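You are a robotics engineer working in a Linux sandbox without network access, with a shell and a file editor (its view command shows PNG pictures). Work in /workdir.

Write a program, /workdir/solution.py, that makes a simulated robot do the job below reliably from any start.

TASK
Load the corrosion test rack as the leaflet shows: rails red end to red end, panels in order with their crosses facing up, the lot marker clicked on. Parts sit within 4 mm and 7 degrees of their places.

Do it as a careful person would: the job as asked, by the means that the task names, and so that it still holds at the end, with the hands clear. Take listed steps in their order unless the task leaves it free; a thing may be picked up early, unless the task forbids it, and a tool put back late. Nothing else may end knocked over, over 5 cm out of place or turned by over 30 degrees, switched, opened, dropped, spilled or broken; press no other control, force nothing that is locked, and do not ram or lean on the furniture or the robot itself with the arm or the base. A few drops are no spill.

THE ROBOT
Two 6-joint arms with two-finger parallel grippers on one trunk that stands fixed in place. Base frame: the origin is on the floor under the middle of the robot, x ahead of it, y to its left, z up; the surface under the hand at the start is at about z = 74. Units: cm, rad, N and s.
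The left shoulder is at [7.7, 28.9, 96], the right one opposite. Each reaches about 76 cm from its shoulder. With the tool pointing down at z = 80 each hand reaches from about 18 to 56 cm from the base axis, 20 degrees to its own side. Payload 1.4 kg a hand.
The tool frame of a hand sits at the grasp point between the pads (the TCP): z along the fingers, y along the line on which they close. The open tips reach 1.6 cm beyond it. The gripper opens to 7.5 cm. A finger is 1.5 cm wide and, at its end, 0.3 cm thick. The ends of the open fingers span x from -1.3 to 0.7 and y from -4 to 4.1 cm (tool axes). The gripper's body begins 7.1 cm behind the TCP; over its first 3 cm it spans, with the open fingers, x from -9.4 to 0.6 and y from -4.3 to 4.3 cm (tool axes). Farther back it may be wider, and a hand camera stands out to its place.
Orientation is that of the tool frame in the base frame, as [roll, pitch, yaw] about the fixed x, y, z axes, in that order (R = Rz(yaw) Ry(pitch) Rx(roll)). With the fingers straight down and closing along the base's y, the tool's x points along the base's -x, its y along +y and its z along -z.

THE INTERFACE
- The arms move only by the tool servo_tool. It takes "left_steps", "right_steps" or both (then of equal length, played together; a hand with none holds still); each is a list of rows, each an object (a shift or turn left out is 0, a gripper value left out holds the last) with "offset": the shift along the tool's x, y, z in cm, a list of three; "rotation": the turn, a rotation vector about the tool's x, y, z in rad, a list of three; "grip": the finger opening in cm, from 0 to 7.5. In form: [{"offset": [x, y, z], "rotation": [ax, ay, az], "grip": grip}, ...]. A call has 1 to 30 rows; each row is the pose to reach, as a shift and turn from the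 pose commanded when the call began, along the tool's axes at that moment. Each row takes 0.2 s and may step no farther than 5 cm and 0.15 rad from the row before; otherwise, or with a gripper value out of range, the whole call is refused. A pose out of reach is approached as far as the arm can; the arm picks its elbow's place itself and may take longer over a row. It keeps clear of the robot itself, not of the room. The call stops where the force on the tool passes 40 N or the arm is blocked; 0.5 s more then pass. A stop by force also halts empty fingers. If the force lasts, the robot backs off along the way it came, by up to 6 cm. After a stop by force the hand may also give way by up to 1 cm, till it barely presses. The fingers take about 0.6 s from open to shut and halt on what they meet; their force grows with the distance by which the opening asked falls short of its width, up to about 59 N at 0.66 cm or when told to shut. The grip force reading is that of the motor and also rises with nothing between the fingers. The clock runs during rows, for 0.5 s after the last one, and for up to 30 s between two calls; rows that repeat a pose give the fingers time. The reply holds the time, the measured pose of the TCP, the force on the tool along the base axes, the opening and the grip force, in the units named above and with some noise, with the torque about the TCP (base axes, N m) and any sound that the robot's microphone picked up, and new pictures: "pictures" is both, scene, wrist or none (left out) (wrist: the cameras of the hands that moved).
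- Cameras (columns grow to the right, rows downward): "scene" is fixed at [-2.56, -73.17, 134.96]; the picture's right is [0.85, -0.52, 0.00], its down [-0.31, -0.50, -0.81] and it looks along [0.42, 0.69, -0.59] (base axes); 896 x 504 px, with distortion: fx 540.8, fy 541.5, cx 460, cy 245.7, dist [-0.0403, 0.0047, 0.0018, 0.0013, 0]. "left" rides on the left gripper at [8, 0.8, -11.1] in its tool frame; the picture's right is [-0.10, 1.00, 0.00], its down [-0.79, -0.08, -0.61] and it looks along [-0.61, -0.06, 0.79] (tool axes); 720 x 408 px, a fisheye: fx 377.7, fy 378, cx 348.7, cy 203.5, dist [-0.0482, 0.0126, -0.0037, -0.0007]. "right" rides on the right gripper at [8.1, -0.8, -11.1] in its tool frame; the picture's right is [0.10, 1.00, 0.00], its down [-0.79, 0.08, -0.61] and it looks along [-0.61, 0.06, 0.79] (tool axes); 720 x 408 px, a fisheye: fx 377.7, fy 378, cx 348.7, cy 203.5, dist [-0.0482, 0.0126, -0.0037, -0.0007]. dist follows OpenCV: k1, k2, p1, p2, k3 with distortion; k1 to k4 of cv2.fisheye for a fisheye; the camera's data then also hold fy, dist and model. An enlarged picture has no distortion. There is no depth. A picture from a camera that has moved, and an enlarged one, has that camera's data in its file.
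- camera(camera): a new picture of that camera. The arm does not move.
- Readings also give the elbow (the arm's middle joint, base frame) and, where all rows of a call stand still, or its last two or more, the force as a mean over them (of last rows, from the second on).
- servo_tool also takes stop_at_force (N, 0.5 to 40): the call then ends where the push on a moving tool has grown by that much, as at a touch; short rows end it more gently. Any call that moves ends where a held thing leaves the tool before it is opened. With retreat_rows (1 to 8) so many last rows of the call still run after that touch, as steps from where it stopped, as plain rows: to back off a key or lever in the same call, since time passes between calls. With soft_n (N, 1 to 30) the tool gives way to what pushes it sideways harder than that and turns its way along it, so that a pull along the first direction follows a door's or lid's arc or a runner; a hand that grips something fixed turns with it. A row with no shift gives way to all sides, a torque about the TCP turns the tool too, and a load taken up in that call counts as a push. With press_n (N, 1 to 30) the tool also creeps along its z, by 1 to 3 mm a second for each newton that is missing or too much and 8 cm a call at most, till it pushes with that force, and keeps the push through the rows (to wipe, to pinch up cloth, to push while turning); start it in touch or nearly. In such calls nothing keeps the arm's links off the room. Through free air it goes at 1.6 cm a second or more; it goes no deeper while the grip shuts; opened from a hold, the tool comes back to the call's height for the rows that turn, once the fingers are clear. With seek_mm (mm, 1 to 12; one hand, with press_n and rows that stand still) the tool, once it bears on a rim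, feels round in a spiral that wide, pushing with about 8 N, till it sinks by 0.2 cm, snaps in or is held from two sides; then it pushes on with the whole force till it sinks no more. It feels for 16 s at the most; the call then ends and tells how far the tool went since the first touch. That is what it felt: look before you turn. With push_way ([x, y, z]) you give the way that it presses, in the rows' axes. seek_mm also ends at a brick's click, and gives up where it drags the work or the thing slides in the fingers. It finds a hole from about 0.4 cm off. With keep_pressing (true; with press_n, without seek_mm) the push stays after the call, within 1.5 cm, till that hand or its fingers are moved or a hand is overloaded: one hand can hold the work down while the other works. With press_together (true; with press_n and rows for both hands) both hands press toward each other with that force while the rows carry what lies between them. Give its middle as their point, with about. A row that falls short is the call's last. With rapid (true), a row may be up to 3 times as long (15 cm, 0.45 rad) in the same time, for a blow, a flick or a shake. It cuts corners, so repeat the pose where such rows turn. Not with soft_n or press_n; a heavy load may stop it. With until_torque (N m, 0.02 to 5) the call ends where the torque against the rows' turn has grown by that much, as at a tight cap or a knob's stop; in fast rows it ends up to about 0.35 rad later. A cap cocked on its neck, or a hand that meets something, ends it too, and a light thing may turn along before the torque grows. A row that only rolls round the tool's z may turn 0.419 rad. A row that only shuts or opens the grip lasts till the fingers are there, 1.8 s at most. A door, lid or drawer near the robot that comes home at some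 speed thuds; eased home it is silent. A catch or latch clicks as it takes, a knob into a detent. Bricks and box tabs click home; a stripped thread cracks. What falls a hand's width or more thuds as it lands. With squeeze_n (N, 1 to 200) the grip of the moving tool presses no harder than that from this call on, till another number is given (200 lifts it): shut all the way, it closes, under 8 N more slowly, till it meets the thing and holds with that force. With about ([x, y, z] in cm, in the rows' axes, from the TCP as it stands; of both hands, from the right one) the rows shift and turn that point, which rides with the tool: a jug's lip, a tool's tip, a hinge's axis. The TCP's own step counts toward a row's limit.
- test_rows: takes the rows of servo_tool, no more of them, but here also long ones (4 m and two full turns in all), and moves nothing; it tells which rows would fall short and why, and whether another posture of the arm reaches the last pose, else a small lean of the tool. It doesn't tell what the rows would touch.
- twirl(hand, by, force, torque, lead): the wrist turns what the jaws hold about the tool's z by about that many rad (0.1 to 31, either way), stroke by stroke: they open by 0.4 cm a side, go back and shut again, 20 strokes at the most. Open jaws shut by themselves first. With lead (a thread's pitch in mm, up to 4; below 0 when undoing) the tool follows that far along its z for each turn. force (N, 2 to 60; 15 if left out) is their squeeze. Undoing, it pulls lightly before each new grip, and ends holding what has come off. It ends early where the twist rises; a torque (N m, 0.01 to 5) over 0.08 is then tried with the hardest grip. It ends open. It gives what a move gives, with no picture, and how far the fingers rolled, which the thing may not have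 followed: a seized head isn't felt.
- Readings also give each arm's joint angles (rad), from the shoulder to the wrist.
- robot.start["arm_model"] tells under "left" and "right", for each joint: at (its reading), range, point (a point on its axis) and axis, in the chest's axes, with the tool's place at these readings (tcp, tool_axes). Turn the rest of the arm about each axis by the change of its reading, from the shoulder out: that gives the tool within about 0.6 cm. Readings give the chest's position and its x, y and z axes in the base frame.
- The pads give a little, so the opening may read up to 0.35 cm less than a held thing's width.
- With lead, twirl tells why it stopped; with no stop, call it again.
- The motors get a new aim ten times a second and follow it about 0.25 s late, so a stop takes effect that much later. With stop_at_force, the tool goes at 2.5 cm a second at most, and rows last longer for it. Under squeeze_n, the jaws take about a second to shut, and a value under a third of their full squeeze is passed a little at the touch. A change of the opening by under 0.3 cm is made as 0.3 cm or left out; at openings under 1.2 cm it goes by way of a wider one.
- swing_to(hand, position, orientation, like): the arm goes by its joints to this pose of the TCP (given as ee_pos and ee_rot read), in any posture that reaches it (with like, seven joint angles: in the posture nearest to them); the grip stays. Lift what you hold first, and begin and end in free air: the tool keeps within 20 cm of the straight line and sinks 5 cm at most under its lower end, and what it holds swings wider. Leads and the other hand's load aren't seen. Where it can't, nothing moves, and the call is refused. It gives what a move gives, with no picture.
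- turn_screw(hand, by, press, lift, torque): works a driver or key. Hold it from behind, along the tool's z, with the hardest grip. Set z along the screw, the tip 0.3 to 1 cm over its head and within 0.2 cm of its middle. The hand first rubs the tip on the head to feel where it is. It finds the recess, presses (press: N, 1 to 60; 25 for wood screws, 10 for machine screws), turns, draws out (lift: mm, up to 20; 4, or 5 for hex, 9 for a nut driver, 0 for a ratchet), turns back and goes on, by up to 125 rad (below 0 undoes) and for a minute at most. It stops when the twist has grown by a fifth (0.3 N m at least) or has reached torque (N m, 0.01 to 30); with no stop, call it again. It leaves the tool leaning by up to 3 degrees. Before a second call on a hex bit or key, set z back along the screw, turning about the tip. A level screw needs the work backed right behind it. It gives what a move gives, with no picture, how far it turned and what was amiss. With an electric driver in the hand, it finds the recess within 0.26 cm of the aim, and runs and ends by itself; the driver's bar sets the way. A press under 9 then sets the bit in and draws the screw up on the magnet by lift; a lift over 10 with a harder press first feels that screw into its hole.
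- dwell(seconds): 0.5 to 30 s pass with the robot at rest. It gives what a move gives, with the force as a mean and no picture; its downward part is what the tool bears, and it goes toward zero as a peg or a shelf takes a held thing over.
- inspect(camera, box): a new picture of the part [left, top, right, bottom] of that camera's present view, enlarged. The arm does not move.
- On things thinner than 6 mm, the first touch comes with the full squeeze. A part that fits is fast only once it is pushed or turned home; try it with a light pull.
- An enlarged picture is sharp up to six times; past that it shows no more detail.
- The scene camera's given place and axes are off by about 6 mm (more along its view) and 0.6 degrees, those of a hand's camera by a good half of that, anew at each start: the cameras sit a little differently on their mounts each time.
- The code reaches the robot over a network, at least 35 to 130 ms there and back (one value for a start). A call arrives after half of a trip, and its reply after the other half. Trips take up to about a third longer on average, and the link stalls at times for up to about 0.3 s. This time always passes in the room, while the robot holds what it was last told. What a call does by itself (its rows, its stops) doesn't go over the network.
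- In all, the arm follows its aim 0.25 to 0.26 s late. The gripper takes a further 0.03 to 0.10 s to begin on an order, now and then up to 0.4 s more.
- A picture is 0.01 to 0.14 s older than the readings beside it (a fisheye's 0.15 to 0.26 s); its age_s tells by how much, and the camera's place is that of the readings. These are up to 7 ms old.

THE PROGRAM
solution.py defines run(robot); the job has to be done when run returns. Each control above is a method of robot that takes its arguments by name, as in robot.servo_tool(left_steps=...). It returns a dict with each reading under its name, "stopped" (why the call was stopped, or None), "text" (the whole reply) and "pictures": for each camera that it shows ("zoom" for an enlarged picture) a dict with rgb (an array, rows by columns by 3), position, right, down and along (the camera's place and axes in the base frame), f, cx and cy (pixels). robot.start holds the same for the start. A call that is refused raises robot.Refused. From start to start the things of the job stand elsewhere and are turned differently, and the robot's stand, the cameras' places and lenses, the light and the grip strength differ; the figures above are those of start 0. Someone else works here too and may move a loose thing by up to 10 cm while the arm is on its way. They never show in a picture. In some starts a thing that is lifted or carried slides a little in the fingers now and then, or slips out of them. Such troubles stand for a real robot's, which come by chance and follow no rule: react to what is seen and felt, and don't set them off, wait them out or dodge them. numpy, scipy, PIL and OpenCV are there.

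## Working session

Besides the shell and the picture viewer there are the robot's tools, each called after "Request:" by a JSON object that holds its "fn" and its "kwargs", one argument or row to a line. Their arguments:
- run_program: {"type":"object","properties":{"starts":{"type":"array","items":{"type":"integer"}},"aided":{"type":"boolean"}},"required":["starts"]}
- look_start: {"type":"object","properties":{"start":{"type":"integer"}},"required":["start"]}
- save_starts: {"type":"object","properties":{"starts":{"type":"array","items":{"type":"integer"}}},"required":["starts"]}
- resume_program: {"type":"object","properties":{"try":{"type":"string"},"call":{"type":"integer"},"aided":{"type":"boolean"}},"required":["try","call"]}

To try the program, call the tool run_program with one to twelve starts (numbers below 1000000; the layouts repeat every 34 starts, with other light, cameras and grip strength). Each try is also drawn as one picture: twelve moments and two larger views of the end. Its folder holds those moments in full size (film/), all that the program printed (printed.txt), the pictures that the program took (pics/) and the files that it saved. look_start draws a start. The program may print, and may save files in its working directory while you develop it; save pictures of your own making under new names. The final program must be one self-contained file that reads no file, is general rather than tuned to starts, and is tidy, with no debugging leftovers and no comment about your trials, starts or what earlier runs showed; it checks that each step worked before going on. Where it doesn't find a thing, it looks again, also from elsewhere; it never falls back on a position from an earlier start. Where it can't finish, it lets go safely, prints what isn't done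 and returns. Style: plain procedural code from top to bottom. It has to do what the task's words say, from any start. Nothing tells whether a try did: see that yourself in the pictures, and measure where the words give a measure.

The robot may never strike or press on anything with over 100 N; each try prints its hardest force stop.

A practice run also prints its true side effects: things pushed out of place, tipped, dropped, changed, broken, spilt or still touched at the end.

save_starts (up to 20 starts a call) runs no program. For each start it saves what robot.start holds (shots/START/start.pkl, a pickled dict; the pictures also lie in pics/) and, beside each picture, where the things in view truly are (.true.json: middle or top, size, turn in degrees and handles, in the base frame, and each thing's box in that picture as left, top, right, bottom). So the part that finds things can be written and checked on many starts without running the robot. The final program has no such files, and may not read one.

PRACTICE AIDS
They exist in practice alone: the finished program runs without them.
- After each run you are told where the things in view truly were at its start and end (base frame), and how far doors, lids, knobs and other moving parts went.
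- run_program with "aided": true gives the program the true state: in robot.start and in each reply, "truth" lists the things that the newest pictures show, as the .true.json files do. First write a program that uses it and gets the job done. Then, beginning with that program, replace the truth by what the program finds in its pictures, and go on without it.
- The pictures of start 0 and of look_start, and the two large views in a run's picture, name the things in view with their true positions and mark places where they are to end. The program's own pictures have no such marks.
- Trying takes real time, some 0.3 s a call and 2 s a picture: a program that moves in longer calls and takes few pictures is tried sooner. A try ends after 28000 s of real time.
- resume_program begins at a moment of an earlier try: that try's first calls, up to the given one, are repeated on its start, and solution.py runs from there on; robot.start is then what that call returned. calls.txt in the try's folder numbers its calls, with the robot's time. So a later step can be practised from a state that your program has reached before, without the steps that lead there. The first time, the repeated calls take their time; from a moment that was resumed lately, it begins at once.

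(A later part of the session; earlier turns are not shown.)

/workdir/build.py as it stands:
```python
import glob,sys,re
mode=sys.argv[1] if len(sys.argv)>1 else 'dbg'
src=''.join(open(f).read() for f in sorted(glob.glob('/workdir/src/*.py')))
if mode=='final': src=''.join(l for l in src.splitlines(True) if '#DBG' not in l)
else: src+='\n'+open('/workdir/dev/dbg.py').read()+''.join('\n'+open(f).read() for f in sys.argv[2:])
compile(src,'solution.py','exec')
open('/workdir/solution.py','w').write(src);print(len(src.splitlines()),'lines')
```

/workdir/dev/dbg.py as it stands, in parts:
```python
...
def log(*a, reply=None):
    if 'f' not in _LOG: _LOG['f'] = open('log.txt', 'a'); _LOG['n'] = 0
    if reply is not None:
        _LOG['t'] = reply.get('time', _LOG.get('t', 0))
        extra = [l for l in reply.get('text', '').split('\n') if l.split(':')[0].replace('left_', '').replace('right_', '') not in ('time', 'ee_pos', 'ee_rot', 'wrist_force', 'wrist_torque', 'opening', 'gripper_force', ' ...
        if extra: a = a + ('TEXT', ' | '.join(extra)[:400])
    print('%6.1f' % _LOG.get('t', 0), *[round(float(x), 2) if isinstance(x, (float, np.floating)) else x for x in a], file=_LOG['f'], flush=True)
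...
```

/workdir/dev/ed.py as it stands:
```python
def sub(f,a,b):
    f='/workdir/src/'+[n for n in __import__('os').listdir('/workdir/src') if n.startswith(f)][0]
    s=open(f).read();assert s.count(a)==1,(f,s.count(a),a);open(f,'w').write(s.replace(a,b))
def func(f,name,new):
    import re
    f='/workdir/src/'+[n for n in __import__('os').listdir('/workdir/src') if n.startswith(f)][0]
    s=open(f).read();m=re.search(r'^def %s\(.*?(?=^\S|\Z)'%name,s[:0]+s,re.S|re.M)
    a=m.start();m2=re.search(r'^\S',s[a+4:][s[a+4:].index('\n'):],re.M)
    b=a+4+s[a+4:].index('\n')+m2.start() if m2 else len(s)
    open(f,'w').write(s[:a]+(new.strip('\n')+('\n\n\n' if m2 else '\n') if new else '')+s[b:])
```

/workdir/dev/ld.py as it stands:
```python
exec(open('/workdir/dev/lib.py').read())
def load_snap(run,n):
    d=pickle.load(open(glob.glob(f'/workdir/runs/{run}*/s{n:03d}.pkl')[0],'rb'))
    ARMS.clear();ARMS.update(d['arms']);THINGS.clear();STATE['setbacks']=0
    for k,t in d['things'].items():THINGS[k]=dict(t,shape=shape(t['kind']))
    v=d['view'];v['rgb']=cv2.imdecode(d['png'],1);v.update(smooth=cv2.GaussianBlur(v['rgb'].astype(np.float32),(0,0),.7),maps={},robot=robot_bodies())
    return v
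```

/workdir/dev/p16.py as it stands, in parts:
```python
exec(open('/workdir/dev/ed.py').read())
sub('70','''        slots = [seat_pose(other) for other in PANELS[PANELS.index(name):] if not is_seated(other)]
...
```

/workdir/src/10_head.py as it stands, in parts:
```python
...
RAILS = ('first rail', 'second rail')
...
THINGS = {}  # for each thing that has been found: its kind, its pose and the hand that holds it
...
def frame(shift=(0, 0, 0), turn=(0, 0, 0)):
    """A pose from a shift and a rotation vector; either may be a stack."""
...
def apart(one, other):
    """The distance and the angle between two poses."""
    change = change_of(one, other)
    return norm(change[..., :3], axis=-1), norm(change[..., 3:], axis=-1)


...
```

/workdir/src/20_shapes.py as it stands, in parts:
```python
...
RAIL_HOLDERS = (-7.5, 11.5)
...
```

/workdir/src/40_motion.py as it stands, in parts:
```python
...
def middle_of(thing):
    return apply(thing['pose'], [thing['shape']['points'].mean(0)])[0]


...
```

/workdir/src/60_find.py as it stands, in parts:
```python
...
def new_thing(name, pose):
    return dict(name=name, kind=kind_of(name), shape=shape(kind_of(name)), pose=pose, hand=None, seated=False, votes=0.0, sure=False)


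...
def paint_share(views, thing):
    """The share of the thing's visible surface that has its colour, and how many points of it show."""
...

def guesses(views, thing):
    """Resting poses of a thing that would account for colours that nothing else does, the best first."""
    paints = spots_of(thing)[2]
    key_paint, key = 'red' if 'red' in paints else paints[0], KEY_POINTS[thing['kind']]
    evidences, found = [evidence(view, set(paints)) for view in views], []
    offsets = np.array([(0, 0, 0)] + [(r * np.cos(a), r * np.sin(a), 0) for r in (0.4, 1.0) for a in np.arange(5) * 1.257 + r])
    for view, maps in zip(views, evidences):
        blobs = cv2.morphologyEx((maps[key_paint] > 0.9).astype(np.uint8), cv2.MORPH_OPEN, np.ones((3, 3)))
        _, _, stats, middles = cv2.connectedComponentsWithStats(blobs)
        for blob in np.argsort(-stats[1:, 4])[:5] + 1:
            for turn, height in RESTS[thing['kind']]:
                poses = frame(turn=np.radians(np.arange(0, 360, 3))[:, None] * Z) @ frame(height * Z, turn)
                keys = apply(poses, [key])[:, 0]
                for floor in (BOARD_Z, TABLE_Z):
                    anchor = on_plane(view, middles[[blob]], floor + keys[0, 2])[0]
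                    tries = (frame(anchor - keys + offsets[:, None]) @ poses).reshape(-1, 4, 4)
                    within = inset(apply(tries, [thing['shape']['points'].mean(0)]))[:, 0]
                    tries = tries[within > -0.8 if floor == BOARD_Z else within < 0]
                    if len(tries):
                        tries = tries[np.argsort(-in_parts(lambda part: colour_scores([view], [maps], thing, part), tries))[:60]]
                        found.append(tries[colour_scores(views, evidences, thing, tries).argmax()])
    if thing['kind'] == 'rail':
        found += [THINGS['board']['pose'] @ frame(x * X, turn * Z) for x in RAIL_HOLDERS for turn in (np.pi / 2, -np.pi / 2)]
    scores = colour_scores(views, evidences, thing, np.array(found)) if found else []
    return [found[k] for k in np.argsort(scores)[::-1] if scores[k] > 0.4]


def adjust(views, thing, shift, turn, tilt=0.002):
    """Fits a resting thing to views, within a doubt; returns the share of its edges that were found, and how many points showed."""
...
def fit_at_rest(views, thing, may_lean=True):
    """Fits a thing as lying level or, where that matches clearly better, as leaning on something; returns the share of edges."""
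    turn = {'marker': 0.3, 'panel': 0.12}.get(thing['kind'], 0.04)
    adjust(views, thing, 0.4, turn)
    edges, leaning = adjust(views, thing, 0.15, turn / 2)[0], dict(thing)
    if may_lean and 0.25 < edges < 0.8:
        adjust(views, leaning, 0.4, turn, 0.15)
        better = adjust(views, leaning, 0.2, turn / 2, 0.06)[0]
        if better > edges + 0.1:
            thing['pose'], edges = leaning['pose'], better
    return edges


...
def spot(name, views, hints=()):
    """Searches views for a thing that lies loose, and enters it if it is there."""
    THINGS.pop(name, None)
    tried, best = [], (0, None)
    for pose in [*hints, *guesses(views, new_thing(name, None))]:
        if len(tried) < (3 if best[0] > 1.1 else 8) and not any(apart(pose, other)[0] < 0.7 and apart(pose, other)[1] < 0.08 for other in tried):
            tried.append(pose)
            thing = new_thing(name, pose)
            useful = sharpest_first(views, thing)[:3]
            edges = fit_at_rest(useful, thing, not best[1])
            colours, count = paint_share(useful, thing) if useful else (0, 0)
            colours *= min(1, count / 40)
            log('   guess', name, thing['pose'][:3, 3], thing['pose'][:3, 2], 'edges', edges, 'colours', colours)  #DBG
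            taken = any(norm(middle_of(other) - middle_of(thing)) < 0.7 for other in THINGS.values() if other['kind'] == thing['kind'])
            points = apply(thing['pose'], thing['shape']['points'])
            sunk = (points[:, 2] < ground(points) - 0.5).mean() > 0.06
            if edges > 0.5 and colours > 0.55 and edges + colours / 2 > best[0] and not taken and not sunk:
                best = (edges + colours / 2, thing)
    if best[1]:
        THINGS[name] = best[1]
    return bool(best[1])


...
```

View /workdir/my/m.png

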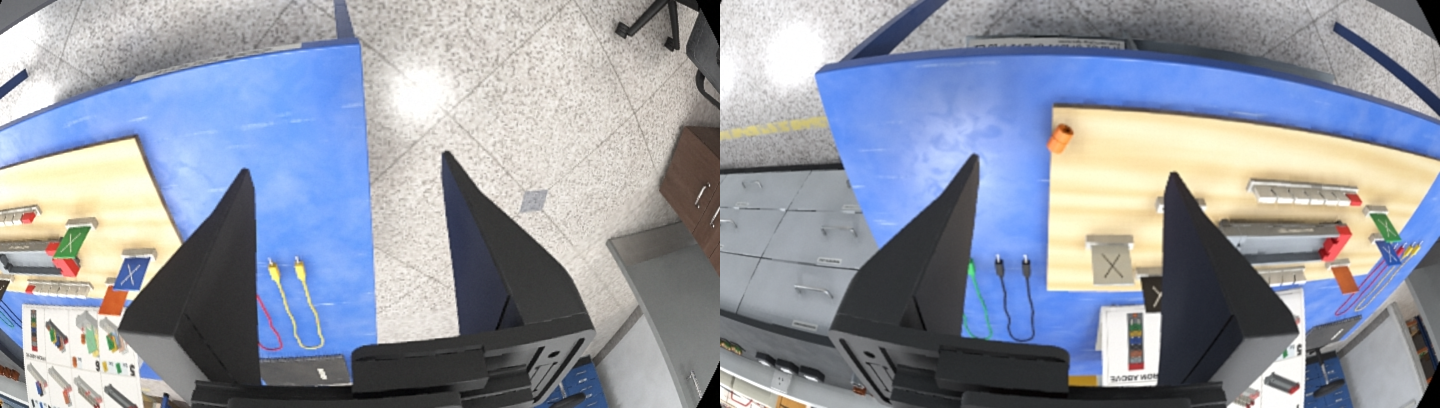

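```bash
cd /workdir; sed -n '/^ 20[0-9].*STEP second/,/STEP second rail place/p' runs/023_start55/log.txt | grep -v "holder\|marks" | head -50 | cut -c1-170; ./sm 023 55:32 55:34 55:2 55:4
```

```text
 201.6 STEP second rail pick right 1.17 0.8 [-0.26 -0.   -0.97  6.2   0.    2.64]
 204.0 grip right 2.6 None op 2.63 F [-0.1 -0.7 -1.6] 0.1
 207.7   servo right 14 F [-0.8  0.2  1.4] op 2.63 lag [ 0.    0.07 -0.12 -0.3  -0.05 -0.26]
 207.7  locate right 0.7 [-0.03  0.05  0.14  0.2  -0.03  0.17]
 207.7  snap 32 look right cpu 37.88 wall 336.03
 207.7   match second rail edges 0.47 0.69 250 colours 0.56 59 [ 0.79  0.17 -0.   -1.28  0.24  0.05]
 209.8   servo right 5 F [-2.2 -0.3  0.4] op 2.63 lag [-0.11  0.08 -0.07  0.23  0.08 -0.02]
 209.8  locate right 0.63 [ 0.   -0.09  0.03 -0.01 -0.01 -0.08]
 209.8  snap 33 look right cpu 38.21 wall 339.11
 209.8   match second rail edges 0.54 0.39 247 colours 0.63 59 [ 0.1  -0.04 -0.01  0.01  0.02  0.03]
 211.6   servo right 3 F [-0.1 -0.5  1. ] op 2.63 lag [-0.01  0.08  0.1   0.04  0.01 -0.03]
 212.8   servo right 2 F [-0.7  0.4  1.2] op 2.63 lag [ 0.02  0.06  0.11  0.08 -0.04 -0.18]
 213.9   servo right 2 F [ 0.1 -0.7  1.8] op 2.63 lag [-0.08  0.05  0.06  0.12 -0.03 -0.21]
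 215.1   servo right 2 F [-1.3  0.   1.3] op 2.63 lag [-0.09  0.07  0.16  0.16 -0.02 -0.23]
 216.3   servo right 2 F [-0.4  0.5  1. ] op 2.63 lag [-0.01  0.08  0.12  0.2   0.05 -0.25]
 216.3  locate right 0.63 [ 0.01  0.04 -0.03  0.06 -0.09  0.08]
 216.3  snap 34 look right cpu 38.6 wall 346.26
 216.3   match second rail edges 0.41 0.35 230 colours 0.45 56 [ 0.08 -0.01 -0.01  0.01  0.    0.05]
 217.7   servo right 1 F [0.5 1.5 0.5] op 2.63 lag [-0.07  0.05 -0.    0.26  0.08 -0.27]
 217.7 closing second rail [ 0.05 -0.07 -0.01  0.03  0.26 -0.27]
 219.6 grip right 0 None op 0.0 F [-3.5  0.   0.5] 35.6
 221.2 grip right 2.6 None op 2.59 F [1.8 0.8 0.1] 0.1
 221.2 SETBACK the fingers missed the second rail
 223.6   servo right 6 F [ 0.1 -0.8 -2.7] op 2.59 lag [ 0.02  0.02 -0.07 -0.01  0.    0.11]
 230.1   servo right 28 F [ 0.   2.4 -1.8] op 2.59 lag [-0.03  0.08  0.26 -0.11  0.14  0.07]
 233.1   servo right 11 F [-1.8 -2.9  0.6] op 2.59 lag [-0.02  0.16  0.12  0.16  0.1  -0.01]
 233.1  locate scene 0.7 
 233.1  snap 35 look scene cpu 39.01 wall 362.07
 233.1 search ['second rail'] [ 42.63 -13.5   78.2 ]
 233.1  zoom scene 0.78 [ 0.02  0.15 -0.07]
 233.1  snap 36 zoom scene cpu 39.26 wall 363.45
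 239.8   servo right 27 F [-0.1  0.1  0.9] op 2.59 lag [-0.12  0.01 -0.03 -0.04 -0.09  0.24]
 239.8  locate right 0.75 [-0.02  0.38  0.16  0.25 -0.55 -0.12]
 239.8  snap 37 look right cpu 39.48 wall 370.34
 239.8    guess second rail [ 41.69 -13.78  75.17] [0.   0.02 1.  ] edges 0.52 colours 0.6
 239.8    guess second rail [ 61.53 -13.69  75.2 ] [ 0. -0.  1.] edges 0.73 colours 0.97
 239.8    guess second rail [ 60.25 -12.28  75.61] [ 1.   -0.02 -0.  ] edges 0.43 colours 0.78
 239.8 STEP second rail pick right 6.6 0.8 [ 0.26  0.   -0.97 -2.86  0.    2.64]
 250.3 grip right 2.6 None op 2.59 F [-0.1 -0.6  0. ] 0.1
 253.5   servo right 12 F [7.7 0.8 0.2] op 2.59 lag [-0.18 -0.12  0.   -0.    0.58  0.14]
 253.5  locate right 0.74 [ 0.29 -0.07  0.52  0.1  -0.7  -0.03]
 253.5  snap 38 look right cpu 48.99 wall 392.41
 253.5   match second rail edges 0.74 0.75 239 colours 1.0 34 [-0.   -0.01  0.    0.01 -0.    0.01]
 255.7   servo right 5 F [-2.8  0.   1.5] op 2.59 lag [ 0.04 -0.02  0.22  0.11 -0.1   0.1 ]
 255.7  locate right 0.76 [-0.17 -0.08 -0.24  0.    0.43 -0.04]
 255.7  snap 39 look right cpu 49.35 wall 395.65
 255.7   match second rail edges 0.79 0.79 263 colours 0.91 86 [ 0.01 -0.01  0.    0.01 -0.   -0.02]
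 257.4   servo right 2 F [-4.1 -0.2  0.6] op 2.59 lag [-0.05 -0.06  0.04  0.    0.29 -0.06]
 258.5   servo right 2 F [-11.6  -0.9   1.6] op 2.59 lag [ 0.05 -0.04 -0.01  0.03  0.25 -0.06]
 259.7   servo right 2 F [-1.  -0.8  1.4] op 2.59 lag [ 0.05 -0.03  0.05  0.05  0.26  0.06]
```

View /workdir/my/m.png

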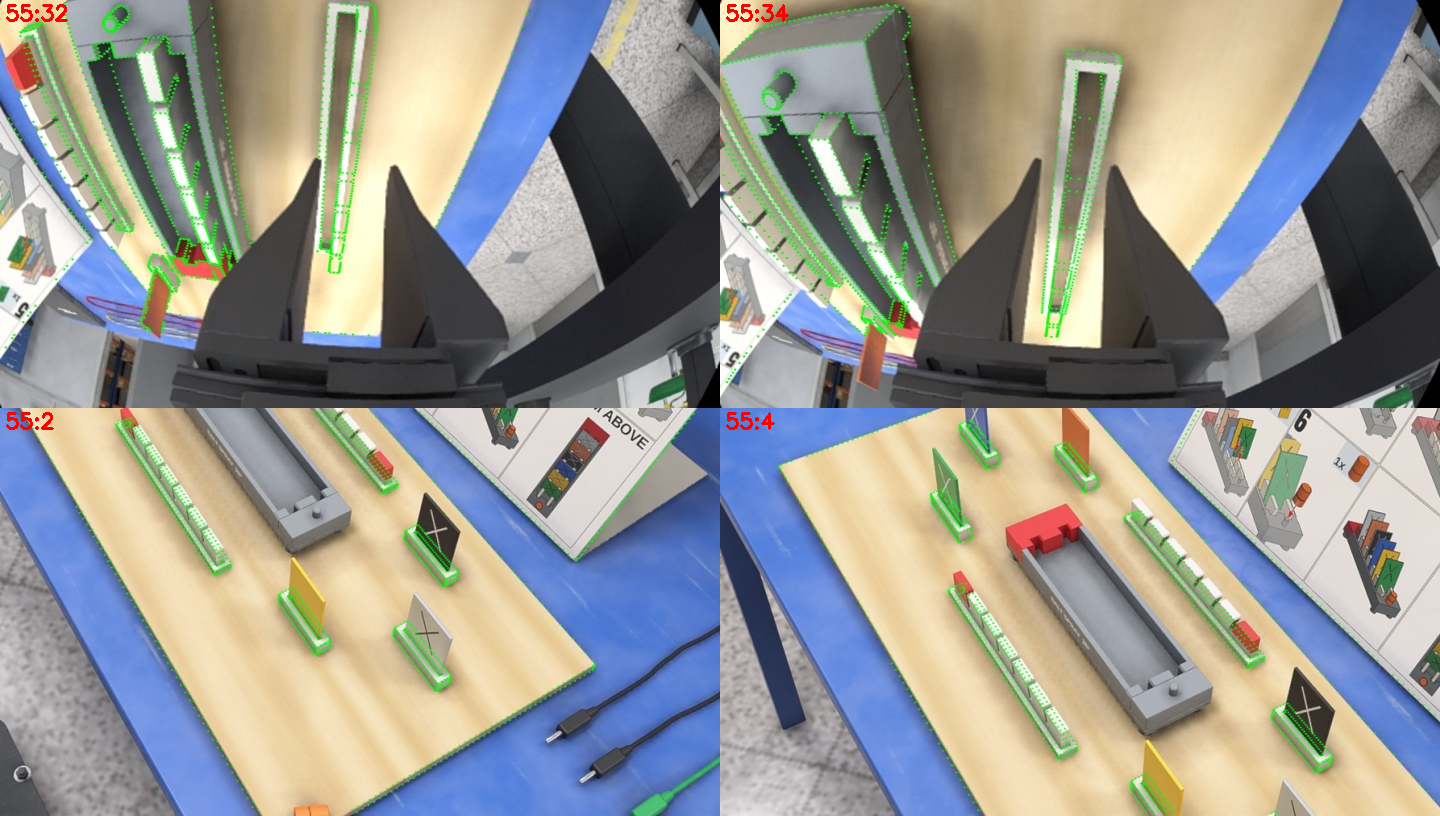

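```bash
cd /workdir; cat > dev/x26.py <<'EOF'
import glob,re,sys
import numpy as np
tot=0;fail=[];first=[]
for f in sorted(glob.glob('runs/02[013]*/log.txt')+glob.glob('runs/01[7-9]*/log.txt')):
    L=[l for l in open(f) if ' locate ' in l or 'snap' in l or 'leaflet' in l]
    run=f.split('/')[1];seq=[];n=0;bad=[]
    for l in L:
        m=re.match(r'\s*([\d.]+)\s+locate (\w+) ([\d.]+)',l)
        if m:
            if seq and seq[-1][:2]==(m[1],m[2]): seq[-1]=(m[1],m[2],max(seq[-1][2],float(m[3])))
            else: seq.append((m[1],m[2],float(m[3])))
    bad=[s for s in seq if s[2]<=.5]
    v=np.array([s[2] for s in seq if s[1]!='scene'])
    if len(v):print(run,len(seq),'median %.2f p5 %.2f'%(np.median(v),np.percentile(v,5)),' '.join('%s%s:%.2f'%(s[1][0],s[0],s[2]) for s in bad))
EOF
python3 dev/x26.py
```

```text
018_start1 141 median 0.76 p5 0.70 
018_start11 118 median 0.76 p5 0.69 
018_start14 138 median 0.75 p5 0.69 
018_start15 108 median 0.79 p5 0.71 
018_start26 110 median 0.77 p5 0.69 
018_start3 17 median 0.75 p5 0.56 r139.2:0.50
018_start4 119 median 0.76 p5 0.69 
018_start7 130 median 0.74 p5 0.67 
019_start14 1 median 0.53 p5 0.53 
020_start34 10 median 0.79 p5 0.72 
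020_start36 103 median 0.76 p5 0.68 
020_start40 138 median 0.75 p5 0.70 
020_start42 117 median 0.77 p5 0.71 
020_start46 117 median 0.75 p5 0.68 
020_start52 141 median 0.77 p5 0.67 
020_start64 110 median 0.72 p5 0.60 r269.7:0.00 r427.4:0.35
020_start65 113 median 0.78 p5 0.67 
021_start43 108 median 0.79 p5 0.72 
021_start44 105 median 0.76 p5 0.67 
021_start47 90 median 0.79 p5 0.60 l6.7:0.00 r312.0:0.20
021_start50 113 median 0.75 p5 0.68 r640.7:0.41
021_start51 143 median 0.77 p5 0.67 r740.3:0.31
021_start53 108 median 0.78 p5 0.69 
021_start54 142 median 0.78 p5 0.72 
021_start68 122 median 0.78 p5 0.71 
023_start55 167 median 0.76 p5 0.51 r6.6:0.34 r42.9:0.47 r45.7:0.41 r69.6:0.43 r82.9:0.45 r101.8:0.48 r174.2:0.50
023_start58 86 median 0.79 p5 0.74 
023_start59 107 median 0.77 p5 0.68 
023_start61 121 median 0.78 p5 0.72 
023_start62 110 median 0.75 p5 0.66 
023_start66 133 median 0.75 p5 0.66 
023_start67 111 median 0.77 p5 0.71 
023_start81 121 median 0.76 p5 0.69 l6.8:0.08
023_start85 52 median 0.80 p5 0.67 
```

```bash
cd /workdir; cat > dev/p17.py <<'EOF'
exec(open('/workdir/dev/ed.py').read())
sub('60','''def guesses(views, thing):''','''def rail_holders():
    """The poses of a rail that stands in a holder of the board, either way round."""
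    return [THINGS['board']['pose'] @ frame(x * X, turn * Z) for x in RAIL_HOLDERS for turn in (np.pi / 2, -np.pi / 2)]


def guesses(views, thing):''')
sub('60','''        found += [THINGS['board']['pose'] @ frame(x * X, turn * Z) for x in RAIL_HOLDERS for turn in (np.pi / 2, -np.pi / 2)]
''','''        found += rail_holders()
''')
sub('60','''    adjust(views, thing, 0.4, turn)
    edges, leaning''','''    adjust(views, thing, 0.4, turn)
    for pose in rail_holders() if thing['kind'] == 'rail' else ():
        if apart(pose, thing['pose'])[0] < 1.3 and apart(pose, thing['pose'])[1] < 0.1:
            thing['pose'] = pose
            return adjust(views, thing, 0.05, 0.003)[0]
    edges, leaning''')
sub('60','middle_of(thing)) < 0.7 for other','middle_of(thing)) < 1 for other')
EOF
python3 dev/p17.py; cat > dev/x23.py <<'EOF'
exec(open('/workdir/dev/ld.py').read())
V=[load_snap('023_start55',n) for n in (1,2,3,4)]
load_snap('023_start55',5); [THINGS.pop(r) for r in RAILS]
np.set_printoptions(precision=2,suppress=True)
def log(*a,**k): print(*[round(float(x),2) if isinstance(x,(float,np.floating)) else x for x in a])
for r in RAILS: spot(r,V)
for p in rail_holders():
    t=new_thing('first rail',p);print(p[:3,3],[adjust([v],dict(t),0.05,0.003) for v in V[1:]],paint_share(V,t))
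EOF
python3 dev/x23.py; python3 dev/t9.py q 0 1 2 3 4 5 6 7 8 9 10 11 12 13 14 15 16 17 55
```

```text
   guess first rail [ 61.55 -13.74  75.2 ] [ 0. -0.  1.] edges 0.75 colours 0.98
   guess first rail [ 42.52 -13.37  75.2 ] [0. 0. 1.] edges 0.75 colours 0.98
   guess first rail [ 60.25 -12.32  75.6 ] [ 1.   -0.02  0.  ] edges 0.52 colours 0.71
   guess second rail [ 42.52 -13.37  75.2 ] [0. 0. 1.] edges 0.75 colours 0.98
   guess second rail [ 40.69 -11.76  75.6 ] [ 1.   -0.01 -0.  ] edges 0.45 colours 0.57
   guess second rail [ 45.04 -11.39  75.6 ] [-1.    0.02 -0.  ] edges 0.39 colours 0.57
[ 42.51 -13.37  75.2 ] [(np.float64(0.810646700481976), np.int64(282)), (np.float64(0.825032044219809), np.int64(127)), (np.float64(0.8269775133114212), np.int64(287))] (np.float64(0.7528604118993135), 437)
[ 42.51 -13.37  75.2 ] [(np.float64(0.7577951710336538), np.int64(314)), (np.float64(0.8344283851429101), np.int64(159)), (np.float64(0.7912799823589985), np.int64(335))] (np.float64(0.9693654266958425), 457)
[ 61.51 -13.7   75.2 ] [(np.float64(0.8124246621564076), np.int64(220)), (np.float64(0.797262744366444), np.int64(389)), (np.float64(0.8148864781572893), np.int64(423))] (np.float64(0.9699769053117783), 433)
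[ 61.51 -13.7   75.2 ] [(np.float64(0.6019565190751685), np.int64(162)), (np.float64(0.5681266476883771), np.int64(335)), (np.float64(0.572102704438965), np.int64(355))] (np.float64(0.6781115879828327), 466)
0 [0.72, 0.42 b1.0 v3 leaf0.75/0.8 12s
1 [0.66, 0.37 b0.6 v2 leaf0.63 marker:0.4/98? 9s
2 [0.67, 0.5 b0.6 v3 leaf0.67/0.7 11s
3 [0.67, 0.35 b0.8 v3 leaf0.7 13s
4 [0.67, 0.36 b2.1 v3 leaf0.69/0.7 12s
5 [0.67, 0.39 b1.2 v3 leaf0.58/0.7 13s
6 [0.67, 0.43 b1.3 v3 leaf0.72 12s
7 [0.66, 0.38 b1.2 v3 leaf0.65/0.5 12s
8 [0.67, 0.32 b1.6 v3 leaf0.76 13s
9 [0.69, 0.41 b0.1 v3 leaf0.81/0.7 11s
10 [0.68, 0.4 b1.7 v3 leaf0.72 13s
11 [0.66, 0.38 b1.6 v3 leaf0.81/0.7 14s
12 [0.66, 0.41 b0.9 v3 leaf0.71/0.7 14s
13 [0.66, 0.42 b2.6 v2 leaf0.75/0.5 black:0.0/180 MISSING-marker 9s
14 [0.67, 0.36 b1.1 v3 leaf0.74 10s
15 [0.73, 0.41 b0.8 v3 leaf0.53 MISSING-second rail 8s
16 [0.65, 0.38 b1.8 v3 leaf0.77 11s
17 [0.73, 0.4 b1.0 v3 leaf0.57 MISSING-zinc MISSING-black 14s
55 [0.65, 0.42 b1.0 v3 leaf0.72 MISSING-yellow 9s
```

```bash
cd /workdir; python3 build.py dbg
```

```text
2164 lines
```

Request:
{"fn": "run_program", "kwargs": {
  "starts": [92,119,39,56,57,63,37,89],
  "aided": true
}}

```text
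start 92: the program ran to its end; ended at 532 s after 333 calls; force stops 0; side effects: none; picture: runs/027_start92/film.png
truly, at the start (base frame, cm): panel rack base middle [42.1, -10.5, 77.4], turned 139.0 degrees; slotted rail middle [49.2, -7.0, 76.7], turned -45.0 degrees; slotted rail middle [62.7, 6.4, 76.7], turned 135.0 degrees; zinc plated test panel middle [75.7, -18.8, 78.9], turned -135.0 degrees; copper plated test panel middle [48.3, 18.8, 78.9], turned 45.0 degrees; black oxide test panel middle [75.0, -8.2, 78.9], turned -135.0 degrees; blue painted test panel middle [37.7, 19.6, 78.9], turned -135.0 degrees; yellow painted test panel middle [65.1, -18.0, 78.9], turned 45.0 degrees; green painted test panel middle [38.3, 9.0, 78.9], turned -135.0 degrees; lot marker middle [72.3, -24.3, 76.1], turned 84.0 degrees; red banana plug middle [35.8, 35.2, 74.6], turned -45.0 degrees; red banana plug middle [33.0, 38.0, 74.6], turned -45.0 degrees; yellow banana plug middle [29.8, 41.2, 74.6], turned -45.0 degrees; yellow banana plug middle [27.0, 44.0, 74.6], turned -45.0 degrees; corrosion test kit board middle [54.6, -1.7, 75.3], turned -45.0 degrees; red test lead middle [45.3, 47.5, 74.3]
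truly, at the end (base frame, cm): panel rack base middle [43.1, -8.7, 77.4], turned 135.0 degrees; slotted rail middle [44.2, -7.7, 78.2], turned 135.0 degrees; slotted rail middle [42.1, -9.8, 78.2], turned 135.0 degrees; zinc plated test panel middle [49.0, -14.6, 81.5], turned 135.0 degrees; copper plated test panel middle [47.0, -12.5, 81.5], turned 135.0 degrees; black oxide test panel middle [75.0, -8.2, 78.9], turned -135.0 degrees; blue painted test panel middle [37.7, 19.6, 78.9], turned -135.0 degrees; yellow painted test panel middle [65.1, -18.0, 78.9], turned 45.0 degrees; green painted test panel middle [38.3, 9.0, 78.9], turned -135.0 degrees; lot marker middle [72.1, -24.2, 76.1], turned 138.0 degrees; yellow banana plug middle [27.0, 44.0, 74.6], turned -45.0 degrees; yellow banana plug middle [29.8, 41.2, 74.6], turned -45.0 degrees; yellow test lead middle [39.3, 53.4, 74.3]; red banana plug middle [33.0, 38.0, 74.6], turned -45.0 degrees; red banana plug middle [35.8, 35.2, 74.6], turned -45.0 degrees; red test lead middle [45.3, 47.5, 74.3]
setback copper no clear way for the left hand
setback black there is no way to bring the black to its place
setback black there is no way to bring the black to its place
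setback black there is no way to bring the black to its place
setback black there is no way to bring the black to its place
setback black there is no way to bring the black to its place
setback black there is no way to bring the black to its place
setback black there is no way to bring the black to its place
setback black there is no way to bring the black to its place
Stopped: there is no way to bring the black to its place. Not done: black, blue, yellow, green, marker.

start 119: the program ran to its end; ended at 764 s after 502 calls; force stops 0; side effects: none; picture: runs/027_start119/film.png
truly, at the start (base frame, cm): panel rack base middle [37.2, -9.3, 77.4], turned -89.0 degrees; slotted rail middle [23.2, -12.3, 76.7], turned 84.0 degrees; slotted rail middle [49.5, -13.4, 76.7], turned 99.0 degrees; zinc plated test panel middle [38.8, -36.2, 78.9], turned -179.0 degrees; copper plated test panel middle [44.7, 9.9, 78.9], turned 1.0 degrees; black oxide test panel middle [45.6, -28.1, 78.9], turned -179.0 degrees; blue painted test panel middle [37.5, 17.7, 78.9], turned -179.0 degrees; yellow painted test panel middle [31.6, -28.4, 78.9], turned 1.0 degrees; green painted test panel middle [30.7, 9.6, 78.9], turned -179.0 degrees; lot marker middle [29.3, -44.4, 76.1], turned -10.0 degrees; black banana plug middle [45.2, -47.5, 74.6], turned -90.0 degrees; black banana plug middle [45.2, -51.5, 74.6], turned -90.0 degrees; corrosion test kit board middle [35.2, -9.3, 75.3], turned -89.0 degrees; green banana plug middle [45.2, -56.0, 74.6], turned -90.0 degrees; red banana plug middle [45.2, 29.5, 74.6], turned -90.0 degrees; green banana plug middle [45.2, -60.0, 74.6], turned -90.0 degrees
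truly, at the end (base frame, cm): panel rack base middle [37.3, -9.3, 77.4], turned -88.0 degrees; slotted rail middle [38.8, -9.3, 78.2], turned -88.0 degrees; slotted rail middle [35.8, -9.4, 78.2], turned -88.0 degrees; zinc plated test panel middle [37.1, -1.2, 81.5], turned -88.0 degrees; copper plated test panel middle [37.0, -4.1, 81.5], turned -88.0 degrees; black oxide test panel middle [37.3, -6.9, 81.5], turned -88.0 degrees; blue painted test panel middle [37.2, -9.9, 81.5], turned -88.0 degrees; yellow painted test panel middle [37.3, -12.8, 81.5], turned -88.0 degrees; green painted test panel middle [37.5, -15.6, 81.5], turned -88.0 degrees; lot marker middle [37.6, -20.7, 79.9], turned 102.0 degrees; black banana plug middle [45.2, -51.5, 74.6], turned -90.0 degrees; green banana plug middle [45.2, -56.0, 74.6], turned -90.0 degrees; black banana plug middle [45.2, -47.5, 74.6], turned -90.0 degrees; green banana plug middle [45.2, -60.0, 74.6], turned -90.0 degrees; yellow banana plug middle [45.2, 42.0, 74.6], turned -90.0 degrees; yellow banana plug middle [45.2, 38.0, 74.6], turned -90.0 degrees
setback copper the marker is not where it was

start 39: the program ran to its end; ended at 855 s after 531 calls; force stops 0; side effects: none; picture: runs/027_start39/film.png
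truly, at the start (base frame, cm): panel rack base middle [42.2, -8.7, 77.4], turned -89.0 degrees; slotted rail middle [35.6, -10.8, 76.7], turned 95.0 degrees; slotted rail middle [51.7, -8.4, 76.7], turned 91.0 degrees; zinc plated test panel middle [43.9, -35.6, 78.9], turned -179.0 degrees; copper plated test panel middle [49.8, 10.5, 78.9], turned 1.0 degrees; black oxide test panel middle [50.7, -27.5, 78.9], turned -179.0 degrees; blue painted test panel middle [42.6, 18.4, 78.9], turned -179.0 degrees; yellow painted test panel middle [36.7, -27.8, 78.9], turned 1.0 degrees; green painted test panel middle [35.8, 10.2, 78.9], turned -179.0 degrees; lot marker middle [29.5, -34.6, 76.1], turned -53.0 degrees; black banana plug middle [50.2, -47.5, 74.6], turned -90.0 degrees; black banana plug middle [50.2, -51.5, 74.6], turned -90.0 degrees; green banana plug middle [50.2, -56.0, 74.6], turned -90.0 degrees; corrosion test kit board middle [40.2, -8.7, 75.3], turned -89.0 degrees; green banana plug middle [50.2, -60.0, 74.6], turned -90.0 degrees; red banana plug middle [50.2, 29.5, 74.6], turned -90.0 degrees
truly, at the end (base frame, cm): panel rack base middle [42.2, -8.4, 77.4], turned -89.0 degrees; slotted rail middle [43.8, -8.4, 78.2], turned -89.0 degrees; slotted rail middle [40.8, -8.5, 78.2], turned -89.0 degrees; zinc plated test panel middle [42.2, -0.2, 81.5], turned -89.0 degrees; copper plated test panel middle [42.1, -3.1, 81.5], turned -89.0 degrees; black oxide test panel middle [42.2, -6.0, 81.5], turned -89.0 degrees; blue painted test panel middle [42.1, -8.9, 81.5], turned -89.0 degrees; yellow painted test panel middle [42.4, -11.8, 81.5], turned -89.0 degrees; green painted test panel middle [42.5, -14.7, 81.5], turned -89.0 degrees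; lot marker middle [42.4, -19.8, 79.9], turned -115.0 degrees; green banana plug middle [50.2, -56.0, 74.6], turned -90.0 degrees; black banana plug middle [50.2, -51.5, 74.6], turned -90.0 degrees; green banana plug middle [50.2, -60.0, 74.6], turned -90.0 degrees; black banana plug middle [50.2, -47.5, 74.6], turned -90.0 degrees
setback blue the yellow is not where it was
setback blue the yellow is not where it was

start 56: the program ran to its end; ended at 758 s after 502 calls; force stops 0; side effects: none; picture: runs/027_start56/film.png
truly, at the start (base frame, cm): panel rack base middle [41.8, -3.2, 77.4], turned -90.0 degrees; slotted rail middle [34.8, -6.5, 76.7], turned -84.0 degrees; slotted rail middle [54.5, -4.8, 76.7], turned -92.0 degrees; zinc plated test panel middle [42.9, -30.2, 78.9], turned -180.0 degrees; copper plated test panel middle [49.6, 15.9, 78.9], turned 0.0 degrees; black oxide test panel middle [49.9, -22.1, 78.9], turned -180.0 degrees; blue painted test panel middle [42.6, 23.8, 78.9], turned -180.0 degrees; yellow painted test panel middle [35.9, -22.2, 78.9], turned 0.0 degrees; green painted test panel middle [35.6, 15.8, 78.9], turned -180.0 degrees; lot marker middle [24.3, -4.9, 76.1], turned 124.0 degrees; black banana plug middle [50.2, -42.5, 74.6], turned -90.0 degrees; black banana plug middle [50.2, -46.5, 74.6], turned -90.0 degrees; green banana plug middle [50.2, -51.0, 74.6], turned -90.0 degrees; green banana plug middle [50.2, -55.0, 74.6], turned -90.0 degrees; yellow banana plug middle [50.2, 47.0, 74.6], turned -90.0 degrees; yellow banana plug middle [50.2, 43.0, 74.6], turned -90.0 degrees
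truly, at the end (base frame, cm): panel rack base middle [41.8, -3.3, 77.4], turned -90.0 degrees; slotted rail middle [40.3, -3.3, 78.2], turned -90.0 degrees; slotted rail middle [43.3, -3.3, 78.2], turned -90.0 degrees; zinc plated test panel middle [41.7, 4.9, 81.5], turned -90.0 degrees; copper plated test panel middle [41.8, 2.0, 81.5], turned -90.0 degrees; black oxide test panel middle [41.9, -0.9, 81.5], turned -90.0 degrees; blue painted test panel middle [41.8, -3.8, 81.5], turned -90.0 degrees; yellow painted test panel middle [41.8, -6.7, 81.5], turned -90.0 degrees; green painted test panel middle [42.1, -9.6, 81.5], turned -90.0 degrees; lot marker middle [41.9, -14.7, 79.9], turned -74.0 degrees; yellow banana plug middle [50.2, 47.0, 74.6], turned -90.0 degrees; yellow banana plug middle [50.2, 43.0, 74.6], turned -90.0 degrees; red banana plug middle [50.2, 38.5, 74.6], turned -90.0 degrees; red banana plug middle [50.2, 34.5, 74.6], turned -90.0 degrees

start 57: the program ran to its end; ended at 769 s after 537 calls; force stops 0; side effects: none; picture: runs/027_start57/film.png
truly, at the start (base frame, cm): panel rack base middle [28.0, -4.8, 76.9], turned 91.0 degrees; slotted rail middle [37.1, -8.4, 76.7], turned -90.0 degrees; slotted rail middle [56.1, -8.3, 76.7], turned 90.0 degrees; zinc plated test panel middle [47.7, -35.3, 78.9], turned -180.0 degrees; copper plated test panel middle [54.5, 10.7, 78.9], turned 0.0 degrees; black oxide test panel middle [54.7, -27.3, 78.9], turned -180.0 degrees; blue painted test panel middle [47.5, 18.7, 78.9], turned -180.0 degrees; yellow painted test panel middle [40.7, -27.4, 78.9], turned 0.0 degrees; green painted test panel middle [40.5, 10.6, 78.9], turned -180.0 degrees; lot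 marker middle [33.2, -35.8, 76.1], turned -150.0 degrees; corrosion test kit board middle [44.6, -8.4, 75.3], turned -90.0 degrees; red banana plug middle [55.2, 29.5, 74.6], turned -90.0 degrees; red banana plug middle [55.2, 33.5, 74.6], turned -90.0 degrees; yellow banana plug middle [55.2, 38.0, 74.6], turned -90.0 degrees; yellow banana plug middle [55.2, 42.0, 74.6], turned -90.0 degrees
truly, at the end (base frame, cm): panel rack base middle [31.8, -6.0, 77.4], turned 90.0 degrees; slotted rail middle [30.2, -5.9, 78.2], turned 90.0 degrees; slotted rail middle [33.3, -5.9, 78.2], turned 90.0 degrees; zinc plated test panel middle [31.7, -14.1, 81.5], turned 90.0 degrees; copper plated test panel middle [31.8, -11.2, 81.5], turned 90.0 degrees; black oxide test panel middle [31.7, -8.3, 81.5], turned 90.0 degrees; blue painted test panel middle [31.9, -5.4, 81.5], turned 90.0 degrees; yellow painted test panel middle [31.7, -2.5, 81.5], turned 90.0 degrees; green painted test panel middle [31.8, 0.4, 81.5], turned 90.0 degrees; lot marker middle [31.8, 5.4, 79.9], turned 150.0 degrees; green banana plug middle [55.2, -56.0, 74.6], turned -90.0 degrees; black banana plug middle [55.2, -51.5, 74.6], turned -90.0 degrees; green banana plug middle [55.2, -60.0, 74.6], turned -90.0 degrees; black banana plug middle [55.2, -47.5, 74.6], turned -90.0 degrees

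start 63: the program ran to its end; ended at 765 s after 525 calls; force stops 0; side effects: none; picture: runs/027_start63/film.png
truly, at the start (base frame, cm): panel rack base middle [41.5, -9.0, 77.4], turned -90.0 degrees; slotted rail middle [32.0, -9.0, 76.7], turned -90.0 degrees; slotted rail middle [58.6, -10.3, 74.4], turned 98.0 degrees; zinc plated test panel middle [42.5, -36.0, 78.9], turned 180.0 degrees; copper plated test panel middle [49.5, 10.0, 78.9], turned 0.0 degrees; black oxide test panel middle [49.5, -28.0, 78.9], turned 180.0 degrees; blue painted test panel middle [42.5, 18.0, 78.9], turned 180.0 degrees; yellow painted test panel middle [35.5, -28.0, 78.9], turned 0.0 degrees; green painted test panel middle [35.5, 10.0, 78.9], turned 180.0 degrees; lot marker middle [27.7, -39.2, 76.1], turned 73.0 degrees; corrosion test kit board middle [39.5, -9.0, 75.3], turned -90.0 degrees; red banana plug middle [50.2, 29.5, 74.6], turned -90.0 degrees; red banana plug middle [50.2, 33.5, 74.6], turned -90.0 degrees; yellow banana plug middle [50.2, 38.0, 74.6], turned -90.0 degrees; yellow banana plug middle [50.2, 42.0, 74.6], turned -90.0 degrees
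truly, at the end (base frame, cm): panel rack base middle [41.5, -9.0, 77.4], turned -90.0 degrees; slotted rail middle [43.0, -9.1, 78.2], turned -90.0 degrees; slotted rail middle [39.9, -9.1, 78.2], turned -90.0 degrees; zinc plated test panel middle [41.5, -0.8, 81.5], turned -90.0 degrees; copper plated test panel middle [41.6, -3.7, 81.5], turned -90.0 degrees; black oxide test panel middle [41.6, -6.6, 81.5], turned -90.0 degrees; blue painted test panel middle [41.3, -9.5, 81.5], turned -90.0 degrees; yellow painted test panel middle [38.7, -35.4, 75.3], turned -175.0 degrees; green painted test panel middle [35.5, 10.0, 78.9], turned 180.0 degrees; lot marker middle [27.7, -39.0, 76.1], turned 86.0 degrees; yellow banana plug middle [50.2, 42.0, 74.6], turned -90.0 degrees; yellow banana plug middle [50.2, 38.0, 74.6], turned -90.0 degrees; red banana plug middle [50.2, 33.5, 74.6], turned -90.0 degrees
setback first rail no clear way for the right hand
setback yellow the yellow is not where it was
setback yellow there is no way to bring the yellow to its place
setback yellow there is no way to bring the yellow to its place
setback yellow there is no way to bring the yellow to its place
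setback yellow there is no way to bring the yellow to its place
setback yellow there is no way to bring the yellow to its place
setback yellow there is no way to bring the yellow to its place
setback yellow there is no way to bring the yellow to its place
Stopped: there is no way to bring the yellow to its place. Not done: yellow, green, marker.

start 37: the program ran to its end; ended at 906 s after 566 calls; force stops 0; side effects: none; picture: runs/027_start37/film.png
truly, at the start (base frame, cm): panel rack base middle [36.5, -7.1, 77.4], turned 89.0 degrees; slotted rail middle [41.9, -15.0, 76.7], turned -89.0 degrees; slotted rail middle [60.9, -14.7, 76.7], turned 91.0 degrees; zinc plated test panel middle [52.8, -41.8, 78.9], turned -179.0 degrees; copper plated test panel middle [59.2, 4.3, 78.9], turned 1.0 degrees; black oxide test panel middle [59.7, -33.7, 78.9], turned -179.0 degrees; blue painted test panel middle [52.1, 12.2, 78.9], turned -179.0 degrees; yellow painted test panel middle [45.7, -33.9, 78.9], turned 1.0 degrees; green painted test panel middle [45.2, 4.1, 78.9], turned -179.0 degrees; lot marker middle [44.0, -39.5, 76.1], turned -134.0 degrees; red banana plug middle [60.2, 24.5, 74.6], turned -90.0 degrees; red banana plug middle [60.2, 28.5, 74.6], turned -90.0 degrees; corrosion test kit board middle [49.4, -14.9, 75.3], turned -89.0 degrees; yellow banana plug middle [60.2, 33.0, 74.6], turned -90.0 degrees; black banana plug middle [60.2, -52.5, 74.6], turned -90.0 degrees; black banana plug middle [60.2, -56.5, 74.6], turned -90.0 degrees
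truly, at the end (base frame, cm): panel rack base middle [36.5, -6.9, 77.4], turned 89.0 degrees; slotted rail middle [38.0, -6.9, 78.2], turned 89.0 degrees; slotted rail middle [34.9, -6.9, 78.2], turned 89.0 degrees; zinc plated test panel middle [36.3, -15.1, 81.5], turned 89.0 degrees; copper plated test panel middle [36.4, -12.2, 81.5], turned 89.0 degrees; black oxide test panel middle [36.3, -9.3, 81.5], turned 89.0 degrees; blue painted test panel middle [36.4, -6.4, 81.5], turned 89.0 degrees; yellow painted test panel middle [36.6, -3.5, 81.5], turned 89.0 degrees; green painted test panel middle [36.6, -0.6, 81.5], turned 89.0 degrees; lot marker middle [36.6, 4.5, 79.9], turned 161.0 degrees
setback first rail the hand met something above the first rail
setback first rail the first rail is not where it was

start 89: the program ran to its end; ended at 85 s after 38 calls; force stops 0; side effects: none; picture: runs/027_start89/film.png
truly, at the start (base frame, cm): panel rack base middle [52.8, -14.3, 77.4], turned -91.0 degrees; slotted rail middle [43.3, -14.1, 76.7], turned -91.0 degrees; slotted rail middle [62.3, -14.5, 76.7], turned 89.0 degrees; zinc plated test panel middle [53.3, -41.3, 78.9], turned 179.0 degrees; copper plated test panel middle [61.1, 4.6, 78.9], turned -1.0 degrees; black oxide test panel middle [60.4, -33.4, 78.9], turned 179.0 degrees; blue painted test panel middle [54.2, 12.7, 78.9], turned 179.0 degrees; yellow painted test panel middle [46.4, -33.2, 78.9], turned -1.0 degrees; green painted test panel middle [47.1, 4.8, 78.9], turned 179.0 degrees; lot marker middle [37.3, -48.2, 76.1], turned -2.0 degrees; red banana plug middle [60.2, 24.5, 74.6], turned -90.0 degrees; corrosion test kit board middle [50.8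, -14.3, 75.3], turned -91.0 degrees; red banana plug middle [60.2, 28.5, 74.6], turned -90.0 degrees; black banana plug middle [60.2, -52.5, 74.6], turned -90.0 degrees; black banana plug middle [60.2, -56.5, 74.6], turned -90.0 degrees; yellow banana plug middle [60.2, 33.0, 74.6], turned -90.0 degrees
truly, at the end (base frame, cm): panel rack base middle [52.8, -14.3, 77.4], turned -91.0 degrees; slotted rail middle [43.3, -14.1, 76.7], turned -91.0 degrees; slotted rail middle [62.2, -14.5, 76.7], turned 89.0 degrees; zinc plated test panel middle [53.3, -41.3, 78.9], turned 179.0 degrees; copper plated test panel middle [61.1, 4.6, 78.9], turned -1.0 degrees; black oxide test panel middle [60.4, -33.4, 78.9], turned 179.0 degrees; blue painted test panel middle [54.2, 12.7, 78.9], turned 179.0 degrees; yellow painted test panel middle [46.4, -33.2, 78.9], turned -1.0 degrees; green painted test panel middle [47.1, 4.8, 78.9], turned 179.0 degrees; lot marker middle [37.4, -48.0, 76.1], turned 64.0 degrees
setback first rail the hand met something above the first rail
setback first rail no clear way for the right hand
setback first rail no clear way for the right hand
setback first rail no clear way for the right hand
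setback first rail no clear way for the right hand
setback first rail no clear way for the right hand
setback first rail no clear way for the right hand
setback first rail no clear way for the right hand
Stopped: no clear way for the right hand. Not done: first rail, second rail, zinc, copper, black, blue, yellow, green, marker.
```

```bash
cd /workdir; grep -h " test " runs/027_*/log.txt | cut -c1-230 | sed 's/; another posture.*//' | awk '{c[$3" "$11" "$12]++; if (n++<200) print}' | sed 's/would fall short//' | awk 'NR%6==1' | head -30; for r in runs/027_*; do echo $r $(grep -c " test " $r/log.txt); done; sed -n '/STEP first/,$p' runs/027_start89/log.txt | grep -v " test \|THING" | head -40 | cut -c1-200
```

```text
runs/027_start119 0
runs/027_start37 0
runs/027_start39 0
runs/027_start56 0
runs/027_start57 0
runs/027_start63 0
runs/027_start89 0
runs/027_start92 0
  19.0 STEP first rail pick right 3.85 0.8 [ 0.    0.   -1.   -8.47  0.    2.66]
  42.9 grip right 2.6 None op 2.62 F [ 1.1  3.2 -2. ] 0.1
  49.7   servo right 28 F [-2.6  1.  -1. ] op 2.62 lag [ 0.02  0.13 -0.02  0.39 -0.14  0.05]
  54.0   servo right 17 F [-3.3 -1.   1.8] op 2.62 lag [ 0.1   0.18  0.14  0.34 -0.15  0.02]
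  54.0  locate right 0.79 [-0.84 -0.07 -1.12 -1.66  0.06 -0.05]
  54.0  snap 5 look right cpu 25.66 wall 93.04
  54.0   match first rail edges 0.81 0.82 88 colours 0.84 31 [-0.    0.01  0.   -0.01 -0.   -0.01]
  56.0   servo right 5 F [-3.1 -0.3  2.3] op 2.62 lag [-1.21 -0.22 -0.13 -1.17  1.79  0.13] TEXT right hand out of reach, approached as far as the arm can: row 4 (row 4: the arm can't take that pose f
  56.0  locate right 0.45 [ 0.3   0.39 -0.24  0.4  -0.05  0.05]
  56.0  locate right 0.72 [ 0.61  0.18  0.1   0.18 -0.25  0.06]
  56.0  snap 6 look right cpu 26.05 wall 97.01
  56.0   match first rail edges 0.6 0.72 263 colours 0.83 52 [-0.44 -0.63 -0.08 -1.6   0.78 -0.53]
  57.9   servo right 2 F [-0.2  0.3  1.1] op 2.62 lag [-0.16  0.08  0.14  0.29 -0.14  0.08]
  59.3   servo right 3 F [-13.3  -3.3   1. ] op 2.62 lag [-0.08  0.16  0.22  0.47 -0.62  0.19]
  60.8   servo right 3 F [-1.1 -0.6  2.1] op 2.62 lag [-0.07  0.13  0.22  0.34 -0.49  0.24]
  62.2   servo right 3 F [1.6 1.  5.8] op 2.62 lag [ 0.45  0.17  0.61  0.19 -1.6   0.2 ]
  62.2 SETBACK the hand met something above the first rail
  65.0   servo right 7 F [ 7.4  2.1 -0.3] op 2.62 lag [-0.16  0.08 -0.13  0.   -0.21  0.31]
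  65.0 STEP first rail pick right 4.56 0.8 [ 0.    0.   -1.   -8.47  0.    2.66]
  66.1 grip right 2.6 None op 2.62 F [6.8 0.9 1.2] 0.1
  66.1 SETBACK no clear way for the right hand
  66.1 STEP first rail pick right 4.26 0.8 [ 0.    0.   -1.   -8.47  0.    2.66]
  67.3 grip right 2.6 None op 2.62 F [ 6.6  0.9 -0.3] 0.1
  67.3 SETBACK no clear way for the right hand
  67.3 STEP first rail pick right 4.39 0.8 [ 0.    0.   -1.   -8.47  0.    2.66]
  68.6 grip right 2.6 None op 2.62 F [ 6.4  1.2 -0.6] 0.1
  68.6 SETBACK no clear way for the right hand
  68.6 STEP first rail pick right 4.61 0.8 [ 0.    0.   -1.   -8.47  0.    2.66]
  69.8 grip right 2.6 None op 2.62 F [4.9 1.  0. ] 0.0
  69.8 SETBACK no clear way for the right hand
  69.8 STEP first rail pick right 5.43 0.8 [ 0.    0.   -1.   -8.47  0.    2.66]
  71.0 grip right 2.6 None op 2.62 F [ 4.9  1.1 -0.4] 0.0
  71.0 SETBACK no clear way for the right hand
  71.0 STEP first rail pick right 4.73 0.8 [ 0.    0.   -1.   -8.47  0.    2.66]
  72.3 grip right 2.6 None op 2.62 F [4.2 2.  0.7] 0.1
  72.3 SETBACK no clear way for the right hand
  72.3 STEP first rail pick right 5.98 0.8 [ 0.    0.   -1.   -8.47  0.    2.66]
  73.5 grip right 2.6 None op 2.62 F [ 4.8  1.  -0.7] 0.0
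  73.5 SETBACK no clear way for the right hand
  80.4   servo right 28 F [-5.9  7.5 -4.1] op 2.62 lag [-0.14 -0.   -0.28  0.04 -0.04  0.18]
```

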